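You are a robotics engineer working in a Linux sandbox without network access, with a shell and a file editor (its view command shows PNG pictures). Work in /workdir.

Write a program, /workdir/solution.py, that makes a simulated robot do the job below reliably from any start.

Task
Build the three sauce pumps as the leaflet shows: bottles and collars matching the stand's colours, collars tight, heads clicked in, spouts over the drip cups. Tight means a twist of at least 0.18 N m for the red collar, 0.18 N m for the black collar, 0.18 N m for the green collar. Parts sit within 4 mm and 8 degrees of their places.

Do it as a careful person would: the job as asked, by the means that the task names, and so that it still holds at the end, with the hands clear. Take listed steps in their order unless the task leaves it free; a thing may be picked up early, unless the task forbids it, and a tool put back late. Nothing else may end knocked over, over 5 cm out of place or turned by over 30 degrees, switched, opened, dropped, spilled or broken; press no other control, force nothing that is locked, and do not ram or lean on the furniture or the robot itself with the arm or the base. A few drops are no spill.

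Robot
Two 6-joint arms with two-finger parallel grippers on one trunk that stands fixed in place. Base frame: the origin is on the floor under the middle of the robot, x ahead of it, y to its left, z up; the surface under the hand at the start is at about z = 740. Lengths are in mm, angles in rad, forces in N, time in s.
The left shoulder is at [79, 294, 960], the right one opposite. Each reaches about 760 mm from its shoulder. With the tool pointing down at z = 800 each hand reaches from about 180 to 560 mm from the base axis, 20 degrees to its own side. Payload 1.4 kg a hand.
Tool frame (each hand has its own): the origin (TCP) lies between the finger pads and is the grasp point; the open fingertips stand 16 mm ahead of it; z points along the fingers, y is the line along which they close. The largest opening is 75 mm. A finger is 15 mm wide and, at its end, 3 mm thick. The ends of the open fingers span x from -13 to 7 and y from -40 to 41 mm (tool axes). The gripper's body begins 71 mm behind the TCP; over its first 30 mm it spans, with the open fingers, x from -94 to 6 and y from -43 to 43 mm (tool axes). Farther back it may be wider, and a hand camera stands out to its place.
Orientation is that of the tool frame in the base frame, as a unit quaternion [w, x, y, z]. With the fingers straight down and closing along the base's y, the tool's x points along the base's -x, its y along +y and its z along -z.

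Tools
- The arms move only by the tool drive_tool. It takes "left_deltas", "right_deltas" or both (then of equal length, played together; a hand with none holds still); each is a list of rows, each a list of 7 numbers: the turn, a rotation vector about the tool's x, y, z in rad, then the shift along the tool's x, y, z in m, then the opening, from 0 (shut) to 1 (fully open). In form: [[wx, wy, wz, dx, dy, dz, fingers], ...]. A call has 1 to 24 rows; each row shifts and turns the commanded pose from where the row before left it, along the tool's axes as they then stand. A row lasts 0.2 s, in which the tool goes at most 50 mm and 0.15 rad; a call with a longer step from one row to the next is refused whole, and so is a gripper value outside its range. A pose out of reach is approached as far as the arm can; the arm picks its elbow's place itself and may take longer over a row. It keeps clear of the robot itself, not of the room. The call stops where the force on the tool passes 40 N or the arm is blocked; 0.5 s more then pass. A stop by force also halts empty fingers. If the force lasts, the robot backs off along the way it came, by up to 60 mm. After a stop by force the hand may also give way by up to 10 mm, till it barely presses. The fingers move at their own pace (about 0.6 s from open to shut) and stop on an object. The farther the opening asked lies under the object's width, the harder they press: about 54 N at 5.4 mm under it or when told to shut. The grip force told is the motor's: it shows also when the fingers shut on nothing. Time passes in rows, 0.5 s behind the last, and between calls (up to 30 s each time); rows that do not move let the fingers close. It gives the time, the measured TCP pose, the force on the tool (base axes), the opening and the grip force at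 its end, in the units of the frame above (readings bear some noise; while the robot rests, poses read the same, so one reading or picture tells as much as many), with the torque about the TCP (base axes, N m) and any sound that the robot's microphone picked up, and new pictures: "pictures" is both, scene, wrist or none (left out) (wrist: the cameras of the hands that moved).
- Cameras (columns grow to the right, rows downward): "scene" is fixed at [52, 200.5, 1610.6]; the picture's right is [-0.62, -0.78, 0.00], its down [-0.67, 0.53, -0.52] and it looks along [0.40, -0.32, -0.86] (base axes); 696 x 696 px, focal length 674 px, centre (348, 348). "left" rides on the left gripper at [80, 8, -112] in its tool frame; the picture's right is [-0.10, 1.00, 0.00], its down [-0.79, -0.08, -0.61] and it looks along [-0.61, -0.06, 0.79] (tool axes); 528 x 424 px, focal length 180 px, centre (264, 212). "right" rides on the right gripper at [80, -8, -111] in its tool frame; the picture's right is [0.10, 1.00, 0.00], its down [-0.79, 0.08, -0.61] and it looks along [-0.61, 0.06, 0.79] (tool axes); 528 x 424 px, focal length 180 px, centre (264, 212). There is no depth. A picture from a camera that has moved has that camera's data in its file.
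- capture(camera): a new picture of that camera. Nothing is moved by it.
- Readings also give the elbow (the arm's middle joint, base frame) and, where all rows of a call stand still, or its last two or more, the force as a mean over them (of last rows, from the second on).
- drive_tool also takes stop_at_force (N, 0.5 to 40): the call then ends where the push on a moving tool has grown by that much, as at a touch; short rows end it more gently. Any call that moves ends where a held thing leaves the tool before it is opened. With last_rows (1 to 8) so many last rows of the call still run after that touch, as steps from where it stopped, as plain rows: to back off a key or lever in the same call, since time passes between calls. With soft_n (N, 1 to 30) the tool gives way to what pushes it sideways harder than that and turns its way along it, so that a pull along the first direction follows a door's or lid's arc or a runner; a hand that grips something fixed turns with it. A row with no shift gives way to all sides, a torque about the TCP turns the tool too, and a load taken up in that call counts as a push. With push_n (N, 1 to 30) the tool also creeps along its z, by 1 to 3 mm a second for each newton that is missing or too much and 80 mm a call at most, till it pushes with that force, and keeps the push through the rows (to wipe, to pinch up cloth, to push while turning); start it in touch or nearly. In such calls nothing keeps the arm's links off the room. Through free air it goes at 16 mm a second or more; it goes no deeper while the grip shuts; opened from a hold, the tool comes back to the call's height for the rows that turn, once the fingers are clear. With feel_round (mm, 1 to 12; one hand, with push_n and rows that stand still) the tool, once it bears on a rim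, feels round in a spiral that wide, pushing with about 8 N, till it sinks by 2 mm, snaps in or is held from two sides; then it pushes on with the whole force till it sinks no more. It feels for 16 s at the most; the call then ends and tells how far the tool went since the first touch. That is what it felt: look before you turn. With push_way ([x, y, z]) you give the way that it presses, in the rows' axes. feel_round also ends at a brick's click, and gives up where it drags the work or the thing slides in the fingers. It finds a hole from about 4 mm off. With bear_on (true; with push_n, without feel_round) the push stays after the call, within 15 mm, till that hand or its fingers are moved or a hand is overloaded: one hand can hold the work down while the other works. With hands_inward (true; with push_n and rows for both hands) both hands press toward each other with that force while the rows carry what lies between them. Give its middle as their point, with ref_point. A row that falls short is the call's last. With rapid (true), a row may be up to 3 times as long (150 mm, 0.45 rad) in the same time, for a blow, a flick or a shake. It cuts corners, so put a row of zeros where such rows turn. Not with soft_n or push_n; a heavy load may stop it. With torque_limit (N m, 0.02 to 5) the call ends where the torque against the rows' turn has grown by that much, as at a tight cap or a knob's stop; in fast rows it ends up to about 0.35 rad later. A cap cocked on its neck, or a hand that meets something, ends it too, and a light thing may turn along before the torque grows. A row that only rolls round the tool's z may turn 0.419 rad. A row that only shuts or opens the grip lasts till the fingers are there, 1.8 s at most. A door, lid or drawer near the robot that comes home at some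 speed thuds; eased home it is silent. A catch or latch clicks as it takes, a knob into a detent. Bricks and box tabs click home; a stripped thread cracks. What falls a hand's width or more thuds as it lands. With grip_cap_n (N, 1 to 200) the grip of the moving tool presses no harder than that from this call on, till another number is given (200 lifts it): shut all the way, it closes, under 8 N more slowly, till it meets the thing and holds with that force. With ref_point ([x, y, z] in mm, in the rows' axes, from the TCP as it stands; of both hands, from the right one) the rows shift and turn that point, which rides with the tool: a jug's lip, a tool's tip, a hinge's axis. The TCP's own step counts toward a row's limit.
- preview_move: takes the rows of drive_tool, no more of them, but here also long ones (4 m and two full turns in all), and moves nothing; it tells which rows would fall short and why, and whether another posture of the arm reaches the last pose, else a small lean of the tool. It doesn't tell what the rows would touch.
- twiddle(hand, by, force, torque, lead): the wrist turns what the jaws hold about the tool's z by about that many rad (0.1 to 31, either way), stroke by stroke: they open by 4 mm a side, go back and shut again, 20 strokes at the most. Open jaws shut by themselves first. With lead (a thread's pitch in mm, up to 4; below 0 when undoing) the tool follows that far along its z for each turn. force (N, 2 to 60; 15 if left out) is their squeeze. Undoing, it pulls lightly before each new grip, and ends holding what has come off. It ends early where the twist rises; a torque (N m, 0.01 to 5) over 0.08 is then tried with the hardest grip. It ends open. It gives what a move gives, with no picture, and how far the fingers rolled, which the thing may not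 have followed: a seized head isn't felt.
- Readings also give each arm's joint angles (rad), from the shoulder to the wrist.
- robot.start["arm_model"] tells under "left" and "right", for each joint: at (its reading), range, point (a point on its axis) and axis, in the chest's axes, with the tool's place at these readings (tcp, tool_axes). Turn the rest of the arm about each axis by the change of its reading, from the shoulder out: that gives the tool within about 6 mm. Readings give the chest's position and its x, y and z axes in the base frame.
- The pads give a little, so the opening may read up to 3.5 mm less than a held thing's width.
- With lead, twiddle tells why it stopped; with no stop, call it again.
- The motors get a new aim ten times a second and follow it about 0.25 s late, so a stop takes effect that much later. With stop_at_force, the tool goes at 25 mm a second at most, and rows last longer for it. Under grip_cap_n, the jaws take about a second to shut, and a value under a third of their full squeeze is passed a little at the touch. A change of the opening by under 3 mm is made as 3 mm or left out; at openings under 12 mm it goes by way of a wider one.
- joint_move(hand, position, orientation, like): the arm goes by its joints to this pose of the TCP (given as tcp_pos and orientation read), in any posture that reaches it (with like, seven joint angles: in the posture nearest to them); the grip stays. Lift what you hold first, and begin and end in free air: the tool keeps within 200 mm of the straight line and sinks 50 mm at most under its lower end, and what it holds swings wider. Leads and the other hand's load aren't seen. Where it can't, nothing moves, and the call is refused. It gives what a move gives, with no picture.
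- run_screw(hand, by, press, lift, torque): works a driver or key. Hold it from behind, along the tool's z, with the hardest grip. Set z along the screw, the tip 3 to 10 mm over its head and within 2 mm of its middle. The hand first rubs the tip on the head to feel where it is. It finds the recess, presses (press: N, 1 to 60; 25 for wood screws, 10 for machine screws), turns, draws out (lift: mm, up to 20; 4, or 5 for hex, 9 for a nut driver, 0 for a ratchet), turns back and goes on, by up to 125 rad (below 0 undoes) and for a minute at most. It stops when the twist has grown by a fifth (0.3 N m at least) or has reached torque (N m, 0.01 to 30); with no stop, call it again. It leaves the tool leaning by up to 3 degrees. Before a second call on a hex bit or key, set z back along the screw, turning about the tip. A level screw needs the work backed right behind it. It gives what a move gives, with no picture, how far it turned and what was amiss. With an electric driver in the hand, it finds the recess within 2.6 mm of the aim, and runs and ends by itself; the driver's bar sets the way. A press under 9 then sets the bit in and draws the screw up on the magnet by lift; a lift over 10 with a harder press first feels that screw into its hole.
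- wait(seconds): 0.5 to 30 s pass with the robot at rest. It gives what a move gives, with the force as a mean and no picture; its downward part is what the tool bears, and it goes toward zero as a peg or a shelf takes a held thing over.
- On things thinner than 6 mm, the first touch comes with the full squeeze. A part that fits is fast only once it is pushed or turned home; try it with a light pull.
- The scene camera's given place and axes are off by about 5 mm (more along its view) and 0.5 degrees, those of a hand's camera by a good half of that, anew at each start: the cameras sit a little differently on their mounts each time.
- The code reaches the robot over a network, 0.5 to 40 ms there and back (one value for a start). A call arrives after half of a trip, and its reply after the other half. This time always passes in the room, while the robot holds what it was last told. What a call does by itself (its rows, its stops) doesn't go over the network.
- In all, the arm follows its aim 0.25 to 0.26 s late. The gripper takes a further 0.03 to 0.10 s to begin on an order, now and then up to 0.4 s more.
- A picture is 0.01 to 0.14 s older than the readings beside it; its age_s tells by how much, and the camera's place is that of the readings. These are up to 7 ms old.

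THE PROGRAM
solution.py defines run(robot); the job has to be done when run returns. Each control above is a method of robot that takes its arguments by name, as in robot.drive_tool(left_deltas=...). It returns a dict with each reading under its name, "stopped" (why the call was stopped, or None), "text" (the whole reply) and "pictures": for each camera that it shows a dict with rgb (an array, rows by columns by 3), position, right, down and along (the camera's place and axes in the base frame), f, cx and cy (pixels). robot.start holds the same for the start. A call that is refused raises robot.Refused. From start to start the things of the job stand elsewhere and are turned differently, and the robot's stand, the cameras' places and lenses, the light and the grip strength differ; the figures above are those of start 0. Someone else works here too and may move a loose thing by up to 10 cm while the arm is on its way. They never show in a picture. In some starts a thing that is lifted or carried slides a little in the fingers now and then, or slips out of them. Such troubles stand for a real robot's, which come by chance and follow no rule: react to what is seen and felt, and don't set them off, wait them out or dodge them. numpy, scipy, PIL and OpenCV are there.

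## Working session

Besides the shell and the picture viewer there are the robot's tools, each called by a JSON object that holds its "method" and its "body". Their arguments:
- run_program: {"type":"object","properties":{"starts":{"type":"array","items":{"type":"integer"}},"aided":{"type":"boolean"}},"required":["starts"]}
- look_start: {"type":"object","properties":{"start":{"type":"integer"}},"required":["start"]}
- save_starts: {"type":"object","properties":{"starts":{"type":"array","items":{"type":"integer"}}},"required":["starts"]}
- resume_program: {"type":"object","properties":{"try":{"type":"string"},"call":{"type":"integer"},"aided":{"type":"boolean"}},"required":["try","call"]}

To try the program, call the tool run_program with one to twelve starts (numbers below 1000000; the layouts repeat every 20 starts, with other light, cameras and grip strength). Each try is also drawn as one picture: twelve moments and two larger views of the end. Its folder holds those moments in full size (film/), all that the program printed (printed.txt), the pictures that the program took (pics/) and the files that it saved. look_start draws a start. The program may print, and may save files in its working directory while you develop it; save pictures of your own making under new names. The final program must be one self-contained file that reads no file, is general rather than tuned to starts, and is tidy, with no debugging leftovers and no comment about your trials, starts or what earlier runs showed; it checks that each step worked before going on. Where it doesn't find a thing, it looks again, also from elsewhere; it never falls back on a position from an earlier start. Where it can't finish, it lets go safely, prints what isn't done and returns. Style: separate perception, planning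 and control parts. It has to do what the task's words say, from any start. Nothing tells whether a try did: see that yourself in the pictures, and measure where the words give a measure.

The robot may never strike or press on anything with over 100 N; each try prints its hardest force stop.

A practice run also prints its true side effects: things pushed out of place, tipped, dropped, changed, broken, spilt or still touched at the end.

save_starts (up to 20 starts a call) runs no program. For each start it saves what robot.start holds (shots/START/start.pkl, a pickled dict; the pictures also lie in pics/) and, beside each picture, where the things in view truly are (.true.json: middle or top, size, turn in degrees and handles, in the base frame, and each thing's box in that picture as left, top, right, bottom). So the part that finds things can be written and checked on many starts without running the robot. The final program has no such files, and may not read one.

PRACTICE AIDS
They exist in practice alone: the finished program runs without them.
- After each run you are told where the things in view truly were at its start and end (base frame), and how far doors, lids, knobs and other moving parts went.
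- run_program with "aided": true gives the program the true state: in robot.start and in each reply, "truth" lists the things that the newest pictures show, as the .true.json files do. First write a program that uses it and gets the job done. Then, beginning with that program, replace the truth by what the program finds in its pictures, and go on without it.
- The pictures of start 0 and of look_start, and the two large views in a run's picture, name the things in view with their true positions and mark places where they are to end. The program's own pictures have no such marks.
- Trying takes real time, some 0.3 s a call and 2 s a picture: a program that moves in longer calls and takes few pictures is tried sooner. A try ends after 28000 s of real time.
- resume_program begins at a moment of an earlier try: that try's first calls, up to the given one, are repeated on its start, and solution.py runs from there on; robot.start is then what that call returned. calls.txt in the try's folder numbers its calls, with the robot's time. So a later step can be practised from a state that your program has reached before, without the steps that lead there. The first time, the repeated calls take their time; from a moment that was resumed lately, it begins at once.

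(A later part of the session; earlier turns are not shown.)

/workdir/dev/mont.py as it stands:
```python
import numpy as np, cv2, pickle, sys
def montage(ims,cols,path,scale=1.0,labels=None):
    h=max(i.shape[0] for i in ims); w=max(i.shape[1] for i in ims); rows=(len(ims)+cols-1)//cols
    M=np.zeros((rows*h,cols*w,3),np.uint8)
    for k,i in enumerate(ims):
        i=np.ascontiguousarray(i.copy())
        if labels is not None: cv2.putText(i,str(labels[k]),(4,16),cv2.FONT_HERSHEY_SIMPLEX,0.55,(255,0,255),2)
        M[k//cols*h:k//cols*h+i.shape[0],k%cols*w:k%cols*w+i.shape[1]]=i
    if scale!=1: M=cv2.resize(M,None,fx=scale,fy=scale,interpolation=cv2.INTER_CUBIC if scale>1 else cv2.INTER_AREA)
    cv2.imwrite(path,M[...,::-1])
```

{"method": "run_program", "body": {"starts": [100,101,102,103,104,105,106,107,108,109], "aided": true}}

```text
start 100: the program ran to its end; ended at 80 s after 43 calls; force stops 0; side effects: none; picture: runs/007_start100/film.png
truly, at the start (base frame, mm): red bottle middle [504.0, 114.0, 802.0], turned 72.0 degrees; pump tube middle [582.0, -368.0, 765.0], turned 13.0 degrees; spring middle [673.0, -444.0, 758.0], turned 175.0 degrees; drip cup middle [320.0, -197.0, 756.0], turned 167.0 degrees; black bottle middle [608.0, 36.0, 802.0], turned 72.0 degrees; pump tube middle [410.0, -356.0, 762.0], turned -51.0 degrees; spring middle [672.0, -324.0, 747.0], turned -90.0 degrees; drip cup middle [469.0, 10.0, 760.0], turned 178.0 degrees; green bottle middle [610.0, 115.0, 802.0], turned -90.0 degrees; pump tube middle [615.0, -500.0, 816.0], turned -90.0 degrees; spring middle [471.0, -542.0, 768.0], turned -133.0 degrees; drip cup middle [365.0, 26.0, 760.0], turned -90.0 degrees; red collar middle [359.0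, 131.0, 758.0], turned -92.0 degrees; pump head middle [377.0, -428.0, 760.0], turned -178.0 degrees; black collar middle [301.0, -17.0, 748.0], turned 26.0 degrees; pump head middle [383.0, -271.0, 760.0], turned 85.0 degrees
truly, at the end (base frame, mm): red bottle middle [504.0, 114.0, 802.0], turned 72.0 degrees; pump tube middle [582.0, -368.0, 765.0], turned 13.0 degrees; spring middle [673.0, -444.0, 758.0], turned 175.0 degrees; drip cup middle [320.0, -197.0, 756.0], turned 167.0 degrees; black bottle middle [608.0, 36.0, 802.0], turned 72.0 degrees; pump tube middle [410.0, -356.0, 762.0], turned -51.0 degrees; spring middle [672.0, -324.0, 747.0], turned -90.0 degrees; drip cup middle [469.0, 10.0, 760.0], turned 178.0 degrees; green bottle middle [610.0, 115.0, 802.0], turned -90.0 degrees; pump tube middle [615.0, -500.0, 816.0], turned -90.0 degrees; spring middle [471.0, -542.0, 768.0], turned -133.0 degrees; drip cup middle [365.0, 26.0, 760.0], turned -90.0 degrees; red collar middle [359.0, 131.0, 758.0], turned -92.0 degrees; pump head middle [377.0, -428.0, 760.0], turned -178.0 degrees; black collar middle [301.0, -17.0, 748.0], turned 26.0 degrees; pump head middle [383.0, -271.0, 760.0], turned 85.0 degrees

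start 101: the program ran to its end; ended at 76 s after 43 calls; force stops 0; side effects: none; picture: runs/007_start101/film.png
truly, at the start (base frame, mm): red bottle middle [535.0, 75.0, 802.0], turned 86.0 degrees; pump tube middle [370.0, -384.0, 762.0], turned -108.0 degrees; spring middle [342.0, -336.0, 768.0], turned 150.0 degrees; drip cup middle [324.0, 85.0, 758.0], turned 168.0 degrees; black bottle middle [600.0, -8.0, 802.0], turned -99.0 degrees; pump tube middle [573.0, -496.0, 762.0], turned -45.0 degrees; spring middle [343.0, -435.0, 768.0], turned 5.0 degrees; drip cup middle [491.0, -67.0, 760.0], turned -12.0 degrees; green bottle middle [624.0, 89.0, 802.0], turned 156.0 degrees; pump tube middle [642.0, -593.0, 762.0], turned -14.0 degrees; spring middle [521.0, -594.0, 768.0], turned -123.0 degrees; drip cup middle [321.0, -38.0, 757.0], turned -165.0 degrees; red collar middle [339.0, -211.0, 758.0], turned 50.0 degrees; pump head middle [421.0, -440.0, 773.0], turned -90.0 degrees; black collar middle [471.0, 8.0, 758.0], turned 105.0 degrees; pump head middle [421.0, -495.0, 773.0], turned -90.0 degrees
truly, at the end (base frame, mm): red bottle middle [535.0, 75.0, 802.0], turned 86.0 degrees; pump tube middle [370.0, -384.0, 762.0], turned -108.0 degrees; spring middle [342.0, -336.0, 768.0], turned 150.0 degrees; drip cup middle [324.0, 85.0, 758.0], turned 168.0 degrees; black bottle middle [600.0, -8.0, 802.0], turned -99.0 degrees; pump tube middle [573.0, -496.0, 762.0], turned -45.0 degrees; spring middle [343.0, -435.0, 768.0], turned 5.0 degrees; drip cup middle [491.0, -67.0, 760.0], turned -12.0 degrees; green bottle middle [624.0, 89.0, 802.0], turned 156.0 degrees; pump tube middle [642.0, -593.0, 762.0],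 turned -14.0 degrees; spring middle [521.0, -594.0, 768.0], turned -123.0 degrees; drip cup middle [321.0, -38.0, 757.0], turned -165.0 degrees; red collar middle [339.0, -211.0, 758.0], turned 50.0 degrees; pump head middle [421.0, -440.0, 773.0], turned -90.0 degrees; black collar middle [471.0, 8.0, 758.0], turned 105.0 degrees; pump head middle [421.0, -495.0, 773.0], turned -90.0 degrees

start 102: the program ran to its end; ended at 79 s after 42 calls; force stops 0; side effects: none; picture: runs/007_start102/film.png
truly, at the start (base frame, mm): red bottle middle [466.0, 60.0, 802.0], turned 15.0 degrees; pump tube middle [524.0, -357.0, 761.0], turned 112.0 degrees; spring middle [481.0, -297.0, 768.0], turned -173.0 degrees; drip cup middle [275.0, -116.0, 758.0], turned -102.0 degrees; black bottle middle [579.0, -11.0, 802.0], turned 94.0 degrees; pump tube middle [312.0, -391.0, 762.0], turned 28.0 degrees; spring middle [565.0, -246.0, 768.0], turned -33.0 degrees; drip cup middle [295.0, -22.0, 760.0], turned -147.0 degrees; green bottle middle [547.0, 108.0, 802.0], turned 175.0 degrees; pump tube middle [565.0, -450.0, 816.0], turned -90.0 degrees; spring middle [368.0, -535.0, 758.0], turned 135.0 degrees; drip cup middle [263.0, 63.0, 755.0], turned 157.0 degrees; red collar middle [380.0, 40.0, 758.0], turned -90.0 degrees; pump head middle [400.0, -330.0, 760.0], turned -96.0 degrees; black collar middle [317.0, 164.0, 758.0], turned 12.0 degrees; pump head middle [316.0, -237.0, 760.0], turned 91.0 degrees
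truly, at the end (base frame, mm): red bottle middle [466.0, 60.0, 802.0], turned 15.0 degrees; pump tube middle [524.0, -357.0, 761.0], turned 112.0 degrees; spring middle [481.0, -297.0, 768.0], turned -173.0 degrees; drip cup middle [275.0, -116.0, 758.0], turned -102.0 degrees; black bottle middle [579.0, -11.0, 802.0], turned 94.0 degrees; pump tube middle [312.0, -391.0, 762.0], turned 28.0 degrees; spring middle [565.0, -246.0, 768.0], turned -33.0 degrees; drip cup middle [295.0, -22.0, 760.0], turned -147.0 degrees; green bottle middle [547.0, 108.0, 802.0], turned 175.0 degrees; pump tube middle [565.0, -450.0, 816.0], turned -90.0 degrees; spring middle [368.0, -535.0, 758.0], turned 135.0 degrees; drip cup middle [263.0, 63.0, 755.0], turned 157.0 degrees; red collar middle [380.0, 40.0, 758.0], turned -90.0 degrees; pump head middle [400.0, -330.0, 760.0], turned -96.0 degrees; black collar middle [317.0, 164.0, 758.0], turned 12.0 degrees; pump head middle [316.0, -237.0, 760.0], turned 91.0 degrees

start 103: the program ran to its end; ended at 72 s after 41 calls; force stops 0; side effects: none; picture: runs/007_start103/film.png
truly, at the start (base frame, mm): red bottle middle [625.0, 155.0, 802.0], turned 170.0 degrees; pump tube middle [447.0, -322.0, 762.0], turned -45.0 degrees; spring middle [460.0, -86.0, 768.0], turned 123.0 degrees; drip cup middle [358.0, -3.0, 750.0], turned 156.0 degrees; black bottle middle [742.0, 306.0, 792.0], turned 162.0 degrees; pump tube middle [726.0, -140.0, 751.0], turned -167.0 degrees; drip cup middle [397.0, 79.0, 760.0], turned -151.0 degrees; green bottle middle [476.0, 309.0, 802.0], turned -175.0 degrees; pump tube middle [700.0, -349.0, 758.0], turned -147.0 degrees; spring middle [415.0, -408.0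, 758.0], turned -30.0 degrees; drip cup middle [539.0, 123.0, 760.0], turned -171.0 degrees; red collar middle [366.0, 175.0, 754.0], turned 61.0 degrees; pump head middle [397.0, -145.0, 757.0], turned -124.0 degrees; black collar middle [581.0, 237.0, 758.0], turned 144.0 degrees; pump head middle [467.0, -241.0, 760.0], turned -121.0 degrees; green collar middle [369.0, 245.0, 754.0], turned 167.0 degrees
truly, at the end (base frame, mm): red bottle middle [625.0, 155.0, 802.0], turned 170.0 degrees; pump tube middle [447.0, -322.0, 762.0], turned -45.0 degrees; spring middle [460.0, -86.0, 768.0], turned 123.0 degrees; drip cup middle [358.0, -3.0, 750.0], turned 156.0 degrees; black bottle middle [742.0, 306.0, 792.0], turned 162.0 degrees; pump tube middle [726.0, -140.0, 751.0], turned -167.0 degrees; spring middle [718.0, -286.0, 758.0], turned 101.0 degrees; drip cup middle [397.0, 79.0, 760.0], turned -151.0 degrees; green bottle middle [476.0, 309.0, 802.0], turned -175.0 degrees; pump tube middle [700.0, -349.0, 758.0], turned -147.0 degrees; spring middle [415.0, -408.0, 758.0], turned -30.0 degrees; drip cup middle [539.0, 123.0, 760.0], turned -171.0 degrees; red collar middle [366.0, 175.0, 754.0], turned 61.0 degrees; pump head middle [397.0, -145.0, 757.0], turned -124.0 degrees; black collar middle [581.0, 237.0, 758.0], turned 144.0 degrees; pump head middle [467.0, -241.0, 760.0], turned -121.0 degrees

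start 104: the program ran to its end; ended at 80 s after 43 calls; force stops 0; side effects: none; picture: runs/007_start104/film.png
truly, at the start (base frame, mm): red bottle middle [478.0, 79.0, 802.0], turned -90.0 degrees; pump tube middle [641.0, -292.0, 752.0], turned -157.0 degrees; spring middle [498.0, -299.0, 768.0], turned 34.0 degrees; drip cup middle [259.0, -123.0, 750.0], turned 154.0 degrees; black bottle middle [562.0, 43.0, 802.0], turned -28.0 degrees; pump tube middle [520.0, -380.0, 762.0], turned 41.0 degrees; spring middle [363.0, -294.0, 768.0], turned -147.0 degrees; drip cup middle [273.0, 40.0, 757.0], turned -103.0 degrees; green bottle middle [673.0, 142.0, 767.0], turned 5.0 degrees; pump tube middle [443.0, -442.0, 762.0], turned 175.0 degrees; spring middle [350.0, -471.0, 768.0], turned 52.0 degrees; drip cup middle [500.0, 193.0, 760.0], turned -150.0 degrees; red collar middle [349.0, 16.0, 758.0], turned -89.0 degrees; pump head middle [302.0, -247.0, 760.0], turned 110.0 degrees; black collar middle [412.0, 191.0, 758.0], turned 174.0 degrees; pump head middle [332.0, -368.0, 760.0], turned -111.0 degrees
truly, at the end (base frame, mm): red bottle middle [478.0, 79.0, 802.0], turned -90.0 degrees; pump tube middle [641.0, -292.0, 752.0], turned -157.0 degrees; spring middle [498.0, -299.0, 768.0], turned 34.0 degrees; drip cup middle [259.0, -123.0, 750.0], turned 154.0 degrees; black bottle middle [562.0, 43.0, 802.0], turned -28.0 degrees; pump tube middle [520.0, -380.0, 762.0], turned 41.0 degrees; spring middle [363.0, -294.0, 768.0], turned -147.0 degrees; drip cup middle [273.0, 40.0, 757.0], turned -103.0 degrees; green bottle middle [673.0, 142.0, 767.0], turned 5.0 degrees; pump tube middle [443.0, -442.0, 762.0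], turned 175.0 degrees; spring middle [350.0, -471.0, 768.0], turned 52.0 degrees; drip cup middle [500.0, 193.0, 760.0], turned -150.0 degrees; red collar middle [349.0, 16.0, 758.0], turned -89.0 degrees; pump head middle [302.0, -247.0, 760.0], turned 110.0 degrees; black collar middle [412.0, 191.0, 758.0], turned 174.0 degrees; pump head middle [332.0, -368.0, 760.0], turned -111.0 degrees

start 105: the program ran to its end; ended at 76 s after 41 calls; force stops 0; side effects: none; picture: runs/007_start105/film.png
truly, at the start (base frame, mm): red bottle middle [443.0, 9.0, 802.0], turned -75.0 degrees; pump tube middle [574.0, -320.0, 762.0], turned 28.0 degrees; spring middle [363.0, -357.0, 768.0], turned -47.0 degrees; drip cup middle [255.0, -173.0, 750.0], turned -115.0 degrees; black bottle middle [576.0, -58.0, 802.0], turned 159.0 degrees; pump tube middle [475.0, -465.0, 761.0], turned -29.0 degrees; spring middle [578.0, -270.0, 768.0], turned 110.0 degrees; drip cup middle [308.0, 79.0, 760.0], turned 65.0 degrees; green bottle middle [569.0, 91.0, 802.0], turned 21.0 degrees; pump tube middle [478.0, -540.0, 762.0], turned 99.0 degrees; spring middle [427.0, -584.0, 768.0], turned 82.0 degrees; drip cup middle [303.0, 2.0, 760.0], turned -2.0 degrees; red collar middle [424.0, -64.0, 758.0], turned -17.0 degrees; pump head middle [366.0, -423.0, 760.0], turned 32.0 degrees; black collar middle [331.0, -152.0, 758.0], turned 35.0 degrees; pump head middle [297.0, -514.0, 755.0], turned -133.0 degrees
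truly, at the end (base frame, mm): red bottle middle [443.0, 9.0, 802.0], turned -75.0 degrees; pump tube middle [574.0, -320.0, 762.0], turned 28.0 degrees; spring middle [363.0, -357.0, 768.0], turned -47.0 degrees; drip cup middle [255.0, -173.0, 750.0], turned -115.0 degrees; black bottle middle [576.0, -58.0, 802.0], turned 159.0 degrees; pump tube middle [475.0, -465.0, 761.0], turned -29.0 degrees; spring middle [578.0, -270.0, 768.0], turned 110.0 degrees; drip cup middle [308.0, 79.0, 760.0], turned 65.0 degrees; green bottle middle [569.0, 91.0, 802.0], turned 21.0 degrees; pump tube middle [478.0, -540.0, 762.0], turned 99.0 degrees; spring middle [427.0, -584.0, 768.0], turned 82.0 degrees; drip cup middle [303.0, 2.0, 760.0], turned -2.0 degrees; red collar middle [424.0, -64.0, 758.0], turned -17.0 degrees; pump head middle [366.0, -423.0, 760.0], turned 32.0 degrees; black collar middle [331.0, -152.0, 758.0], turned 35.0 degrees; pump head middle [297.0, -514.0, 755.0], turned -133.0 degrees

start 106: the program ran to its end; ended at 70 s after 41 calls; force stops 0; side effects: none; picture: runs/007_start106/film.png
truly, at the start (base frame, mm): red bottle middle [523.0, 59.0, 802.0], turned 139.0 degrees; pump tube middle [530.0, -277.0, 761.0], turned 55.0 degrees; spring middle [441.0, -303.0, 768.0], turned 111.0 degrees; drip cup middle [634.0, -85.0, 760.0], turned -45.0 degrees; black bottle middle [610.0, 60.0, 802.0], turned -90.0 degrees; pump tube middle [556.0, -391.0, 762.0], turned 103.0 degrees; spring middle [681.0, -418.0, 758.0], turned 24.0 degrees; drip cup middle [354.0, 24.0, 760.0], turned 11.0 degrees; green bottle middle [723.0, 156.0, 767.0], turned 179.0 degrees; pump tube middle [596.0, -516.0, 755.0], turned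 56.0 degrees; spring middle [417.0, -494.0, 768.0], turned -130.0 degrees; drip cup middle [339.0, -119.0, 760.0], turned -48.0 degrees; red collar middle [573.0, 205.0, 758.0], turned 97.0 degrees; pump head middle [638.0, -244.0, 760.0], turned -82.0 degrees; black collar middle [319.0, 139.0, 755.0], turned -116.0 degrees; pump head middle [338.0, -197.0, 754.0], turned 106.0 degrees
truly, at the end (base frame, mm): red bottle middle [523.0, 59.0, 802.0], turned 139.0 degrees; pump tube middle [530.0, -277.0, 761.0], turned 55.0 degrees; spring middle [441.0, -303.0, 768.0], turned 111.0 degrees; drip cup middle [634.0, -85.0, 760.0], turned -45.0 degrees; black bottle middle [610.0, 60.0, 802.0], turned -90.0 degrees; pump tube middle [556.0, -391.0, 762.0], turned 103.0 degrees; spring middle [681.0, -418.0, 758.0], turned 24.0 degrees; drip cup middle [354.0, 24.0, 760.0], turned 11.0 degrees; green bottle middle [723.0, 156.0, 767.0], turned 179.0 degrees; pump tube middle [596.0, -516.0, 755.0], turned 56.0 degrees; spring middle [417.0, -494.0, 768.0], turned -130.0 degrees; red collar middle [573.0, 205.0, 758.0], turned 97.0 degrees; pump head middle [638.0, -244.0, 760.0], turned -82.0 degrees; black collar middle [319.0, 139.0, 755.0], turned -116.0 degrees; pump head middle [338.0, -197.0, 754.0], turned 106.0 degrees; green collar middle [418.0, 204.0, 758.0], turned -54.0 degrees

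start 107: the program ran to its end; ended at 70 s after 41 calls; force stops 0; side effects: none; picture: runs/007_start107/film.png
truly, at the start (base frame, mm): red bottle middle [481.0, -21.0, 802.0], turned -9.0 degrees; pump tube middle [549.0, -350.0, 815.0], turned 98.0 degrees; spring middle [611.0, -392.0, 758.0], turned 75.0 degrees; drip cup middle [333.0, -77.0, 760.0], turned -93.0 degrees; black bottle middle [565.0, 35.0, 802.0], turned 127.0 degrees; pump tube middle [276.0, -357.0, 755.0], turned 103.0 degrees; spring middle [558.0, -302.0, 768.0], turned 61.0 degrees; drip cup middle [263.0, -66.0, 755.0], turned 66.0 degrees; green bottle middle [508.0, 146.0, 802.0], turned -78.0 degrees; pump tube middle [517.0, -467.0, 762.0], turned 32.0 degrees; spring middle [362.0, -589.0, 758.0], turned 109.0 degrees; drip cup middle [376.0, 57.0, 760.0], turned 114.0 degrees; red collar middle [293.0, 15.0, 758.0], turned 42.0 degrees; pump head middle [326.0, -278.0, 760.0], turned -179.0 degrees; black collar middle [293.0, -165.0, 758.0], turned -112.0 degrees; pump head middle [375.0, -386.0, 760.0], turned -29.0 degrees
truly, at the end (base frame, mm): red bottle middle [481.0, -21.0, 802.0], turned -9.0 degrees; pump tube middle [549.0, -350.0, 815.0], turned 98.0 degrees; spring middle [611.0, -392.0, 758.0], turned 75.0 degrees; drip cup middle [333.0, -77.0, 760.0], turned -93.0 degrees; black bottle middle [565.0, 35.0, 802.0], turned 127.0 degrees; pump tube middle [276.0, -357.0, 755.0], turned 103.0 degrees; spring middle [558.0, -302.0, 768.0], turned 61.0 degrees; drip cup middle [263.0, -66.0, 755.0], turned 66.0 degrees; green bottle middle [508.0, 146.0, 802.0], turned -78.0 degrees; pump tube middle [517.0, -467.0, 762.0],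 turned 32.0 degrees; spring middle [362.0, -589.0, 758.0], turned 109.0 degrees; drip cup middle [376.0, 57.0, 760.0], turned 114.0 degrees; red collar middle [293.0, 15.0, 758.0], turned 42.0 degrees; pump head middle [326.0, -278.0, 760.0], turned -179.0 degrees; black collar middle [293.0, -165.0, 758.0], turned -112.0 degrees; pump head middle [375.0, -386.0, 760.0], turned -29.0 degrees

start 108: the program ran to its end; ended at 77 s after 43 calls; force stops 0; side effects: none; picture: runs/007_start108/film.png
truly, at the start (base frame, mm): red bottle middle [498.0, 57.0, 802.0], turned -103.0 degrees; pump tube middle [654.0, -407.0, 755.0], turned 27.0 degrees; spring middle [668.0, -314.0, 753.0], turned 139.0 degrees; drip cup middle [365.0, -180.0, 760.0], turned -90.0 degrees; black bottle middle [601.0, -18.0, 802.0], turned 72.0 degrees; pump tube middle [664.0, -247.0, 752.0], turned -25.0 degrees; spring middle [405.0, -364.0, 768.0], turned 25.0 degrees; drip cup middle [390.0, -91.0, 760.0], turned -19.0 degrees; green bottle middle [683.0, 77.0, 792.0], turned 1.0 degrees; pump tube middle [615.0, -550.0, 816.0], turned -90.0 degrees; spring middle [551.0, -649.0, 758.0], turned 138.0 degrees; drip cup middle [325.0, -10.0, 758.0], turned -87.0 degrees; red collar middle [349.0, 55.0, 758.0], turned -10.0 degrees; pump head middle [384.0, -413.0, 760.0], turned -23.0 degrees; black collar middle [464.0, -73.0, 758.0], turned 18.0 degrees; pump head middle [392.0, -274.0, 760.0], turned 84.0 degrees
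truly, at the end (base frame, mm): red bottle middle [498.0, 57.0, 802.0], turned -103.0 degrees; pump tube middle [654.0, -407.0, 755.0], turned 27.0 degrees; spring middle [668.0, -314.0, 753.0], turned 139.0 degrees; drip cup middle [365.0, -180.0, 760.0], turned -90.0 degrees; black bottle middle [601.0, -18.0, 802.0], turned 72.0 degrees; pump tube middle [664.0, -247.0, 752.0], turned -25.0 degrees; spring middle [405.0, -364.0, 768.0], turned 25.0 degrees; drip cup middle [390.0, -91.0, 760.0], turned -19.0 degrees; green bottle middle [683.0, 77.0, 792.0], turned 1.0 degrees; pump tube middle [615.0, -550.0, 816.0], turned -90.0 degrees; spring middle [551.0, -649.0, 758.0], turned 138.0 degrees; drip cup middle [325.0, -10.0, 758.0], turned -87.0 degrees; red collar middle [349.0, 55.0, 758.0], turned -10.0 degrees; pump head middle [384.0, -413.0, 760.0], turned -23.0 degrees; black collar middle [464.0, -73.0, 758.0], turned 18.0 degrees; pump head middle [392.0, -274.0, 760.0], turned 84.0 degrees

start 109: the program ran to its end; ended at 72 s after 41 calls; force stops 0; side effects: none; picture: runs/007_start109/film.png
truly, at the start (base frame, mm): red bottle middle [309.0, 218.0, 802.0], turned -170.0 degrees; pump tube middle [607.0, -148.0, 755.0], turned 167.0 degrees; spring middle [494.0, -359.0, 768.0], turned -141.0 degrees; drip cup middle [581.0, -3.0, 760.0], turned -76.0 degrees; black bottle middle [468.0, 224.0, 802.0], turned -26.0 degrees; pump tube middle [513.0, -260.0, 765.0], turned 15.0 degrees; spring middle [289.0, -380.0, 768.0], turned 172.0 degrees; drip cup middle [519.0, 102.0, 760.0], turned -113.0 degrees; green bottle middle [554.0, 252.0, 802.0], turned 13.0 degrees; pump tube middle [601.0, -375.0, 755.0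], turned 45.0 degrees; spring middle [493.0, -475.0, 758.0], turned -55.0 degrees; drip cup middle [323.0, -53.0, 760.0], turned -131.0 degrees; red collar middle [446.0, 120.0, 758.0], turned -152.0 degrees; pump head middle [341.0, -349.0, 760.0], turned 64.0 degrees; black collar middle [312.0, 137.0, 758.0], turned -36.0 degrees; pump head middle [312.0, -170.0, 759.0], turned -177.0 degrees
truly, at the end (base frame, mm): red bottle middle [309.0, 218.0, 802.0], turned -170.0 degrees; pump tube middle [607.0, -148.0, 755.0], turned 167.0 degrees; spring middle [494.0, -359.0, 768.0], turned -141.0 degrees; drip cup middle [581.0, -3.0, 760.0], turned -76.0 degrees; black bottle middle [468.0, 224.0, 802.0], turned -26.0 degrees; pump tube middle [513.0, -260.0, 765.0], turned 15.0 degrees; spring middle [289.0, -380.0, 768.0], turned 172.0 degrees; drip cup middle [519.0, 102.0, 760.0], turned -113.0 degrees; green bottle middle [554.0, 252.0, 802.0], turned 13.0 degrees; pump tube middle [601.0, -375.0, 755.0], turned 45.0 degrees; spring middle [493.0, -475.0, 758.0], turned -55.0 degrees; drip cup middle [323.0, -53.0, 760.0], turned -131.0 degrees; red collar middle [446.0, 120.0, 758.0], turned -152.0 degrees; pump head middle [341.0, -349.0, 760.0], turned 64.0 degrees; black collar middle [312.0, 137.0, 758.0], turned -36.0 degrees; pump head middle [312.0, -170.0, 759.0], turned -177.0 degrees
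```

```bash
cd /workdir
grep -c True runs/007*/out.txt; grep -H False runs/007*/out.txt; free -m
```

```text
runs/007_start100/out.txt:17
runs/007_start101/out.txt:17
runs/007_start102/out.txt:17
runs/007_start103/out.txt:17
runs/007_start104/out.txt:17
runs/007_start105/out.txt:17
runs/007_start106/out.txt:17
runs/007_start107/out.txt:17
runs/007_start108/out.txt:17
runs/007_start109/out.txt:17
               total        used        free      shared  buff/cache   available
Mem:            3984         362        3363          13         479        3621
Swap:              0           0           0
```

{"method": "run_program", "body": {"starts": [110,111,112,113,114,115,116,117,118,119], "aided": true}}

```text
start 110: the program ran to its end; ended at 76 s after 41 calls; force stops 0; side effects: none; picture: runs/008_start110/film.png
truly, at the start (base frame, mm): red bottle middle [465.0, 10.0, 802.0], turned -90.0 degrees; pump tube middle [422.0, -411.0, 761.0], turned -151.0 degrees; spring middle [446.0, -509.0, 768.0], turned 54.0 degrees; drip cup middle [265.0, -204.0, 755.0], turned 175.0 degrees; black bottle middle [566.0, -15.0, 802.0], turned -85.0 degrees; pump tube middle [609.0, -315.0, 758.0], turned 20.0 degrees; spring middle [364.0, -375.0, 768.0], turned -82.0 degrees; drip cup middle [582.0, -212.0, 760.0], turned 161.0 degrees; green bottle middle [638.0, 79.0, 792.0], turned -31.0 degrees; pump tube middle [600.0, -579.0, 758.0], turned -164.0 degrees; spring middle [506.0, -618.0, 758.0], turned 105.0 degrees; drip cup middle [272.0, -52.0, 757.0], turned -138.0 degrees; red collar middle [493.0, -55.0, 758.0], turned 180.0 degrees; pump head middle [313.0, -312.0, 760.0], turned -112.0 degrees; black collar middle [349.0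, 106.0, 758.0], turned -90.0 degrees; pump head middle [339.0, -449.0, 760.0], turned -65.0 degrees
truly, at the end (base frame, mm): red bottle middle [465.0, 10.0, 802.0], turned -90.0 degrees; pump tube middle [422.0, -411.0, 761.0], turned -151.0 degrees; spring middle [446.0, -509.0, 768.0], turned 54.0 degrees; drip cup middle [265.0, -204.0, 755.0], turned 175.0 degrees; black bottle middle [566.0, -15.0, 802.0], turned -85.0 degrees; pump tube middle [609.0, -315.0, 758.0], turned 20.0 degrees; spring middle [364.0, -375.0, 768.0], turned -82.0 degrees; drip cup middle [582.0, -212.0, 760.0], turned 161.0 degrees; green bottle middle [638.0, 79.0, 792.0], turned -31.0 degrees; pump tube middle [600.0, -579.0, 758.0], turned -164.0 degrees; spring middle [506.0, -618.0, 758.0], turned 105.0 degrees; drip cup middle [272.0, -52.0, 757.0], turned -138.0 degrees; red collar middle [493.0, -55.0, 758.0], turned 180.0 degrees; pump head middle [313.0, -312.0, 760.0], turned -112.0 degrees; black collar middle [349.0, 106.0, 758.0], turned -90.0 degrees; pump head middle [339.0, -449.0, 760.0], turned -65.0 degrees

start 111: the program ran to its end; ended at 68 s after 40 calls; force stops 0; side effects: none; picture: runs/008_start111/film.png
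truly, at the start (base frame, mm): red bottle middle [460.0, 236.0, 802.0], turned -48.0 degrees; pump tube middle [578.0, -103.0, 761.0], turned 123.0 degrees; spring middle [468.0, -335.0, 768.0], turned -134.0 degrees; drip cup middle [283.0, 4.0, 760.0], turned 136.0 degrees; black bottle middle [559.0, 122.0, 802.0], turned 95.0 degrees; pump tube middle [512.0, -267.0, 762.0], turned 60.0 degrees; spring middle [591.0, -183.0, 768.0], turned -176.0 degrees; drip cup middle [288.0, 215.0, 760.0], turned -121.0 degrees; green bottle middle [641.0, 192.0, 792.0], turned -73.0 degrees; pump tube middle [599.0, -402.0, 755.0], turned 78.0 degrees; spring middle [322.0, -440.0, 768.0], turned 94.0 degrees; drip cup middle [345.0, 108.0, 760.0], turned 152.0 degrees; red collar middle [444.0, 151.0, 758.0], turned -147.0 degrees; pump head middle [292.0, -148.0, 758.0], turned 157.0 degrees; black collar middle [587.0, -38.0, 758.0], turned 116.0 degrees; pump head middle [315.0, -342.0, 759.0], turned -170.0 degrees
truly, at the end (base frame, mm): red bottle middle [460.0, 236.0, 802.0], turned -48.0 degrees; pump tube middle [578.0, -103.0, 761.0], turned 123.0 degrees; spring middle [468.0, -335.0, 768.0], turned -134.0 degrees; drip cup middle [283.0, 4.0, 760.0], turned 136.0 degrees; black bottle middle [559.0, 122.0, 802.0], turned 95.0 degrees; pump tube middle [512.0, -267.0, 762.0], turned 60.0 degrees; spring middle [591.0, -183.0, 768.0], turned -176.0 degrees; drip cup middle [288.0, 215.0, 760.0], turned -121.0 degrees; green bottle middle [641.0, 192.0, 792.0], turned -73.0 degrees; pump tube middle [599.0, -402.0, 755.0], turned 78.0 degrees; spring middle [322.0, -440.0, 768.0], turned 94.0 degrees; drip cup middle [345.0, 108.0, 760.0], turned 152.0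 degrees; red collar middle [444.0, 151.0, 758.0], turned -147.0 degrees; pump head middle [292.0, -148.0, 758.0], turned 157.0 degrees; black collar middle [587.0, -38.0, 758.0], turned 116.0 degrees; pump head middle [315.0, -342.0, 759.0], turned -170.0 degrees

start 112: the program ran to its end; ended at 73 s after 41 calls; force stops 0; side effects: none; picture: runs/008_start112/film.png
truly, at the start (base frame, mm): red bottle middle [517.0, 65.0, 802.0], turned 2.0 degrees; pump tube middle [384.0, -270.0, 762.0], turned 169.0 degrees; spring middle [412.0, -367.0, 768.0], turned 125.0 degrees; drip cup middle [635.0, 56.0, 760.0], turned -117.0 degrees; black bottle middle [635.0, -68.0, 802.0], turned -98.0 degrees; pump tube middle [634.0, -228.0, 760.0], turned -54.0 degrees; spring middle [455.0, -321.0, 768.0], turned -35.0 degrees; drip cup middle [365.0, -2.0, 760.0], turned -90.0 degrees; green bottle middle [626.0, 147.0, 802.0], turned 57.0 degrees; pump tube middle [615.0, -450.0, 816.0], turned -90.0 degrees; spring middle [554.0, -484.0, 768.0], turned -61.0 degrees; drip cup middle [317.0, 145.0, 756.0], turned -29.0 degrees; red collar middle [419.0, 85.0, 758.0], turned -157.0 degrees; pump head middle [568.0, -400.0, 760.0], turned -87.0 degrees; black collar middle [305.0, 7.0, 748.0], turned -104.0 degrees; pump head middle [345.0, -355.0, 755.0], turned -140.0 degrees
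truly, at the end (base frame, mm): red bottle middle [517.0, 65.0, 802.0], turned 2.0 degrees; pump tube middle [384.0, -270.0, 762.0], turned 169.0 degrees; spring middle [412.0, -367.0, 768.0], turned 125.0 degrees; drip cup middle [635.0, 56.0, 760.0], turned -117.0 degrees; black bottle middle [635.0, -68.0, 802.0], turned -98.0 degrees; pump tube middle [634.0, -228.0, 760.0], turned -54.0 degrees; spring middle [455.0, -321.0, 768.0], turned -35.0 degrees; drip cup middle [365.0, -2.0, 760.0], turned -90.0 degrees; green bottle middle [626.0, 147.0, 802.0], turned 57.0 degrees; pump tube middle [615.0, -450.0, 816.0], turned -90.0 degrees; spring middle [554.0, -484.0, 768.0], turned -61.0 degrees; drip cup middle [317.0, 145.0, 756.0], turned -29.0 degrees; red collar middle [419.0, 85.0, 758.0], turned -157.0 degrees; pump head middle [568.0, -400.0, 760.0], turned -87.0 degrees; black collar middle [305.0, 7.0, 748.0], turned -104.0 degrees; pump head middle [345.0, -355.0, 755.0], turned -140.0 degrees

start 113: the program ran to its end; ended at 75 s after 41 calls; force stops 0; side effects: none; picture: runs/008_start113/film.png
truly, at the start (base frame, mm): red bottle middle [607.0, -10.0, 802.0], turned -97.0 degrees; pump tube middle [640.0, -204.0, 758.0], turned -34.0 degrees; spring middle [408.0, -286.0, 768.0], turned 145.0 degrees; drip cup middle [318.0, -99.0, 756.0], turned 109.0 degrees; black bottle middle [667.0, 137.0, 799.0], turned -129.0 degrees; pump tube middle [577.0, -435.0, 762.0], turned -125.0 degrees; spring middle [563.0, -340.0, 768.0], turned 178.0 degrees; drip cup middle [393.0, -18.0, 760.0], turned -81.0 degrees; green bottle middle [564.0, 133.0, 802.0], turned -102.0 degrees; pump tube middle [630.0, -549.0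, 760.0], turned 97.0 degrees; spring middle [496.0, -590.0, 758.0], turned -15.0 degrees; drip cup middle [323.0, 160.0, 758.0], turned 71.0 degrees; red collar middle [304.0, 36.0, 748.0], turned -75.0 degrees; pump head middle [375.0, -375.0, 760.0], turned 136.0 degrees; black collar middle [478.0, 68.0, 758.0], turned -128.0 degrees; pump head middle [337.0, -219.0, 754.0], turned -154.0 degrees
truly, at the end (base frame, mm): red bottle middle [607.0, -10.0, 802.0], turned -97.0 degrees; pump tube middle [640.0, -204.0, 758.0], turned -34.0 degrees; spring middle [408.0, -286.0, 768.0], turned 145.0 degrees; drip cup middle [318.0, -99.0, 756.0], turned 109.0 degrees; black bottle middle [667.0, 137.0, 799.0], turned -129.0 degrees; pump tube middle [577.0, -435.0, 762.0], turned -125.0 degrees; spring middle [563.0, -340.0, 768.0], turned 178.0 degrees; drip cup middle [393.0, -18.0, 760.0], turned -81.0 degrees; green bottle middle [564.0, 133.0, 802.0], turned -102.0 degrees; pump tube middle [630.0, -549.0, 760.0], turned 97.0 degrees; spring middle [496.0, -590.0, 758.0], turned -15.0 degrees; drip cup middle [323.0, 160.0, 758.0], turned 71.0 degrees; red collar middle [304.0, 36.0, 748.0], turned -75.0 degrees; pump head middle [375.0, -375.0, 760.0], turned 136.0 degrees; black collar middle [478.0, 68.0, 758.0], turned -128.0 degrees; pump head middle [337.0, -219.0, 754.0], turned -154.0 degrees

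start 114: the program ran to its end; ended at 66 s after 40 calls; force stops 0; side effects: none; picture: runs/008_start114/film.png
truly, at the start (base frame, mm): red bottle middle [520.0, 116.0, 802.0], turned 149.0 degrees; pump tube middle [399.0, -319.0, 762.0], turned -176.0 degrees; spring middle [620.0, -205.0, 768.0], turned 34.0 degrees; drip cup middle [520.0, -26.0, 760.0], turned 85.0 degrees; black bottle middle [623.0, -21.0, 802.0], turned 169.0 degrees; pump tube middle [440.0, -367.0, 762.0], turned 116.0 degrees; spring middle [661.0, -459.0, 758.0], turned 114.0 degrees; drip cup middle [341.0, 141.0, 760.0], turned 86.0 degrees; green bottle middle [642.0, 87.0, 802.0], turned -92.0 degrees; pump tube middle [615.0, -500.0, 816.0], turned -90.0 degrees; spring middle [479.0, -503.0, 768.0], turned 24.0 degrees; drip cup middle [362.0, -150.0, 760.0], turned -9.0 degrees; red collar middle [384.0, -53.0, 758.0], turned 116.0 degrees; pump head middle [322.0, -392.0, 755.0], turned 140.0 degrees; black collar middle [390.0, 69.0, 758.0], turned -10.0 degrees; pump head middle [440.0, -415.0, 760.0], turned 12.0 degrees
truly, at the end (base frame, mm): red bottle middle [520.0, 116.0, 802.0], turned 149.0 degrees; pump tube middle [399.0, -319.0, 762.0], turned -176.0 degrees; spring middle [620.0, -205.0, 768.0], turned 34.0 degrees; drip cup middle [520.0, -26.0, 760.0], turned 85.0 degrees; black bottle middle [623.0, -21.0, 802.0], turned 169.0 degrees; pump tube middle [440.0, -367.0, 762.0], turned 116.0 degrees; spring middle [661.0, -459.0, 758.0], turned 114.0 degrees; drip cup middle [341.0, 141.0, 760.0], turned 86.0 degrees; green bottle middle [642.0, 87.0, 802.0], turned -92.0 degrees; pump tube middle [615.0, -500.0, 816.0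], turned -90.0 degrees; spring middle [479.0, -503.0, 768.0], turned 24.0 degrees; drip cup middle [362.0, -150.0, 760.0], turned -9.0 degrees; red collar middle [384.0, -53.0, 758.0], turned 116.0 degrees; pump head middle [322.0, -392.0, 755.0], turned 140.0 degrees; black collar middle [390.0, 69.0, 758.0], turned -10.0 degrees; pump head middle [440.0, -415.0, 760.0], turned 12.0 degrees

start 115: the program ran to its end; ended at 76 s after 42 calls; force stops 0; side effects: none; picture: runs/008_start115/film.png
truly, at the start (base frame, mm): red bottle middle [548.0, 156.0, 802.0], turned 59.0 degrees; pump tube middle [346.0, -277.0, 762.0], turned 112.0 degrees; spring middle [385.0, -356.0, 768.0], turned 54.0 degrees; drip cup middle [257.0, -123.0, 750.0], turned -129.0 degrees; black bottle middle [424.0, 99.0, 802.0], turned 28.0 degrees; pump tube middle [565.0, -395.0, 816.0], turned -90.0 degrees; spring middle [611.0, -409.0, 758.0], turned -177.0 degrees; drip cup middle [341.0, 16.0, 760.0], turned -26.0 degrees; green bottle middle [638.0, 201.0, 792.0], turned 170.0 degrees; pump tube middle [565.0, -450.0, 816.0], turned -90.0 degrees; spring middle [362.0, -486.0, 768.0], turned 73.0 degrees; drip cup middle [259.0, 66.0, 750.0], turned 15.0 degrees; red collar middle [300.0, 141.0, 758.0], turned 37.0 degrees; pump head middle [322.0, -199.0, 760.0], turned 170.0 degrees; black collar middle [463.0, 201.0, 758.0], turned -60.0 degrees; pump head middle [485.0, -316.0, 760.0], turned -38.0 degrees
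truly, at the end (base frame, mm): red bottle middle [548.0, 156.0, 802.0], turned 59.0 degrees; pump tube middle [346.0, -277.0, 762.0], turned 112.0 degrees; spring middle [385.0, -356.0, 768.0], turned 54.0 degrees; drip cup middle [257.0, -123.0, 750.0], turned -129.0 degrees; black bottle middle [424.0, 99.0, 802.0], turned 28.0 degrees; pump tube middle [565.0, -395.0, 816.0], turned -90.0 degrees; spring middle [611.0, -409.0, 758.0], turned -177.0 degrees; drip cup middle [341.0, 16.0, 760.0], turned -26.0 degrees; green bottle middle [638.0, 201.0, 792.0], turned 170.0 degrees; pump tube middle [565.0, -450.0, 816.0], turned -90.0 degrees; spring middle [362.0, -486.0, 768.0], turned 73.0 degrees; red collar middle [300.0, 141.0, 758.0], turned 37.0 degrees; pump head middle [322.0, -199.0, 760.0], turned 170.0 degrees; black collar middle [463.0, 201.0, 758.0], turned -60.0 degrees; pump head middle [485.0, -316.0, 760.0], turned -38.0 degrees; green collar middle [380.0, 186.0, 758.0], turned -90.0 degrees

start 116: the program ran to its end; ended at 74 s after 42 calls; force stops 0; side effects: none; picture: runs/008_start116/film.png
truly, at the start (base frame, mm): red bottle middle [479.0, 8.0, 802.0], turned -131.0 degrees; pump tube middle [531.0, -444.0, 761.0], turned -103.0 degrees; spring middle [595.0, -294.0, 768.0], turned -139.0 degrees; drip cup middle [315.0, -130.0, 760.0], turned -90.0 degrees; black bottle middle [642.0, 92.0, 792.0], turned 15.0 degrees; pump tube middle [280.0, -444.0, 758.0], turned 22.0 degrees; spring middle [595.0, -262.0, 768.0], turned -104.0 degrees; drip cup middle [315.0, -52.0, 760.0], turned -90.0 degrees; green bottle middle [537.0, 136.0, 802.0], turned -7.0 degrees; pump tube middle [565.0, -500.0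, 816.0], turned -90.0 degrees; spring middle [495.0, -575.0, 758.0], turned -131.0 degrees; drip cup middle [307.0, 102.0, 760.0], turned 35.0 degrees; red collar middle [380.0, -10.0, 758.0], turned -90.0 degrees; pump head middle [371.0, -390.0, 773.0], turned -90.0 degrees; black collar middle [252.0, -67.0, 748.0], turned -164.0 degrees; pump head middle [282.0, -246.0, 750.0], turned -112.0 degrees
truly, at the end (base frame, mm): red bottle middle [479.0, 8.0, 802.0], turned -131.0 degrees; pump tube middle [531.0, -444.0, 761.0], turned -103.0 degrees; spring middle [595.0, -294.0, 768.0], turned -139.0 degrees; drip cup middle [315.0, -130.0, 760.0], turned -90.0 degrees; black bottle middle [642.0, 92.0, 792.0], turned 15.0 degrees; pump tube middle [280.0, -444.0, 758.0], turned 22.0 degrees; spring middle [595.0, -262.0, 768.0], turned -104.0 degrees; drip cup middle [315.0, -52.0, 760.0], turned -90.0 degrees; green bottle middle [537.0, 136.0, 802.0], turned -7.0 degrees; pump tube middle [565.0, -500.0, 816.0], turned -90.0 degrees; spring middle [495.0, -575.0, 758.0], turned -131.0 degrees; drip cup middle [307.0, 102.0, 760.0], turned 35.0 degrees; red collar middle [380.0, -10.0, 758.0], turned -90.0 degrees; pump head middle [371.0, -390.0, 773.0], turned -90.0 degrees; black collar middle [252.0, -67.0, 748.0], turned -164.0 degrees; pump head middle [282.0, -246.0, 750.0], turned -112.0 degrees

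start 117: the program ran to its end; ended at 71 s after 41 calls; force stops 0; side effects: none; picture: runs/008_start117/film.png
truly, at the start (base frame, mm): red bottle middle [566.0, 72.0, 802.0], turned -176.0 degrees; pump tube middle [419.0, -365.0, 762.0], turned -91.0 degrees; spring middle [596.0, -402.0, 768.0], turned -120.0 degrees; drip cup middle [259.0, -77.0, 754.0], turned 32.0 degrees; black bottle middle [588.0, -58.0, 802.0], turned -100.0 degrees; pump tube middle [593.0, -164.0, 762.0], turned 145.0 degrees; spring middle [510.0, -333.0, 768.0], turned 83.0 degrees; drip cup middle [294.0, 40.0, 760.0], turned -78.0 degrees; green bottle middle [442.0, 197.0, 802.0], turned 110.0 degrees; pump tube middle [605.0, -484.0, 800.0], turned 32.0 degrees; spring middle [402.0, -531.0, 758.0], turned 85.0 degrees; drip cup middle [303.0, 117.0, 760.0], turned -141.0 degrees; red collar middle [380.0, 40.0, 758.0], turned -90.0 degrees; pump head middle [329.0, -169.0, 760.0], turned 162.0 degrees; black collar middle [380.0, 113.0, 758.0], turned -90.0 degrees; pump head middle [334.0, -290.0, 760.0], turned 140.0 degrees
truly, at the end (base frame, mm): red bottle middle [566.0, 72.0, 802.0], turned -176.0 degrees; pump tube middle [419.0, -365.0, 762.0], turned -91.0 degrees; spring middle [596.0, -402.0, 768.0], turned -120.0 degrees; drip cup middle [259.0, -77.0, 754.0], turned 32.0 degrees; black bottle middle [588.0, -58.0, 802.0], turned -100.0 degrees; pump tube middle [593.0, -164.0, 762.0], turned 145.0 degrees; spring middle [510.0, -333.0, 768.0], turned 83.0 degrees; drip cup middle [294.0, 40.0, 760.0], turned -78.0 degrees; green bottle middle [442.0, 197.0, 802.0], turned 110.0 degrees; pump tube middle [605.0, -484.0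, 800.0], turned 32.0 degrees; spring middle [402.0, -531.0, 758.0], turned 85.0 degrees; drip cup middle [303.0, 117.0, 760.0], turned -141.0 degrees; red collar middle [380.0, 40.0, 758.0], turned -90.0 degrees; pump head middle [329.0, -169.0, 760.0], turned 162.0 degrees; black collar middle [380.0, 113.0, 758.0], turned -90.0 degrees; pump head middle [334.0, -290.0, 760.0], turned 140.0 degrees

start 118: the program ran to its end; ended at 81 s after 43 calls; force stops 0; side effects: none; picture: runs/008_start118/film.png
truly, at the start (base frame, mm): red bottle middle [631.0, -50.0, 802.0], turned -97.0 degrees; pump tube middle [585.0, -350.0, 761.0], turned -16.0 degrees; spring middle [668.0, -208.0, 752.0], turned -76.0 degrees; drip cup middle [378.0, -178.0, 760.0], turned 75.0 degrees; black bottle middle [537.0, 131.0, 802.0], turned 93.0 degrees; pump tube middle [636.0, -303.0, 760.0], turned 135.0 degrees; spring middle [636.0, -260.0, 768.0], turned 161.0 degrees; drip cup middle [497.0, 49.0, 760.0], turned 31.0 degrees; green bottle middle [649.0, 100.0, 802.0], turned -83.0 degrees; pump tube middle [615.0, -500.0, 816.0], turned -90.0 degrees; spring middle [528.0, -581.0, 758.0], turned 153.0 degrees; drip cup middle [316.0, 59.0, 756.0], turned -57.0 degrees; red collar middle [345.0, 153.0, 758.0], turned 96.0 degrees; pump head middle [549.0, -471.0, 760.0], turned -173.0 degrees; black collar middle [338.0, -25.0, 758.0], turned -51.0 degrees; pump head middle [345.0, -470.0, 754.0], turned 87.0 degrees
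truly, at the end (base frame, mm): red bottle middle [631.0, -50.0, 802.0], turned -97.0 degrees; pump tube middle [585.0, -350.0, 761.0], turned -16.0 degrees; spring middle [668.0, -208.0, 752.0], turned -76.0 degrees; drip cup middle [378.0, -178.0, 760.0], turned 75.0 degrees; black bottle middle [537.0, 131.0, 802.0], turned 93.0 degrees; pump tube middle [636.0, -303.0, 760.0], turned 135.0 degrees; spring middle [636.0, -260.0, 768.0], turned 161.0 degrees; drip cup middle [497.0, 49.0, 760.0], turned 31.0 degrees; green bottle middle [649.0, 100.0, 802.0], turned -83.0 degrees; pump tube middle [615.0, -500.0, 816.0], turned -90.0 degrees; spring middle [528.0, -581.0, 758.0], turned 153.0 degrees; drip cup middle [316.0, 59.0, 756.0], turned -57.0 degrees; red collar middle [345.0, 153.0, 758.0], turned 96.0 degrees; pump head middle [549.0, -471.0, 760.0], turned -173.0 degrees; black collar middle [338.0, -25.0, 758.0], turned -51.0 degrees; pump head middle [345.0, -470.0, 754.0], turned 87.0 degrees

start 119: the program ran to its end; ended at 76 s after 43 calls; force stops 0; side effects: none; picture: runs/008_start119/film.png
truly, at the start (base frame, mm): red bottle middle [517.0, -35.0, 802.0], turned 123.0 degrees; pump tube middle [387.0, -393.0, 762.0], turned 108.0 degrees; spring middle [576.0, -454.0, 768.0], turned 81.0 degrees; drip cup middle [365.0, -180.0, 760.0], turned -90.0 degrees; black bottle middle [537.0, 106.0, 802.0], turned 4.0 degrees; pump tube middle [499.0, -511.0, 765.0], turned 58.0 degrees; spring middle [395.0, -237.0, 768.0], turned -19.0 degrees; drip cup middle [365.0, -102.0, 760.0], turned -90.0 degrees; green bottle middle [687.0, 23.0, 796.0], turned -75.0 degrees; pump tube middle [615.0, -550.0, 816.0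], turned -90.0 degrees; spring middle [578.0, -565.0, 768.0], turned 91.0 degrees; drip cup middle [303.0, -26.0, 750.0], turned -121.0 degrees; red collar middle [616.0, -66.0, 758.0], turned -155.0 degrees; pump head middle [348.0, -286.0, 754.0], turned 88.0 degrees; black collar middle [364.0, 104.0, 758.0], turned -15.0 degrees; pump head middle [429.0, -461.0, 760.0], turned 15.0 degrees
truly, at the end (base frame, mm): red bottle middle [517.0, -35.0, 802.0], turned 123.0 degrees; pump tube middle [387.0, -393.0, 762.0], turned 108.0 degrees; spring middle [576.0, -454.0, 768.0], turned 81.0 degrees; drip cup middle [365.0, -180.0, 760.0], turned -90.0 degrees; black bottle middle [537.0, 106.0, 802.0], turned 4.0 degrees; pump tube middle [499.0, -511.0, 765.0], turned 58.0 degrees; spring middle [395.0, -237.0, 768.0], turned -19.0 degrees; drip cup middle [365.0, -102.0, 760.0], turned -90.0 degrees; green bottle middle [687.0, 23.0, 796.0], turned -75.0 degrees; pump tube middle [615.0, -550.0, 816.0], turned -90.0 degrees; spring middle [578.0, -565.0, 768.0], turned 91.0 degrees; drip cup middle [303.0, -26.0, 750.0], turned -121.0 degrees; red collar middle [616.0, -66.0, 758.0], turned -155.0 degrees; pump head middle [348.0, -286.0, 754.0], turned 88.0 degrees; black collar middle [364.0, 104.0, 758.0], turned -15.0 degrees; pump head middle [429.0, -461.0, 760.0], turned 15.0 degrees
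```

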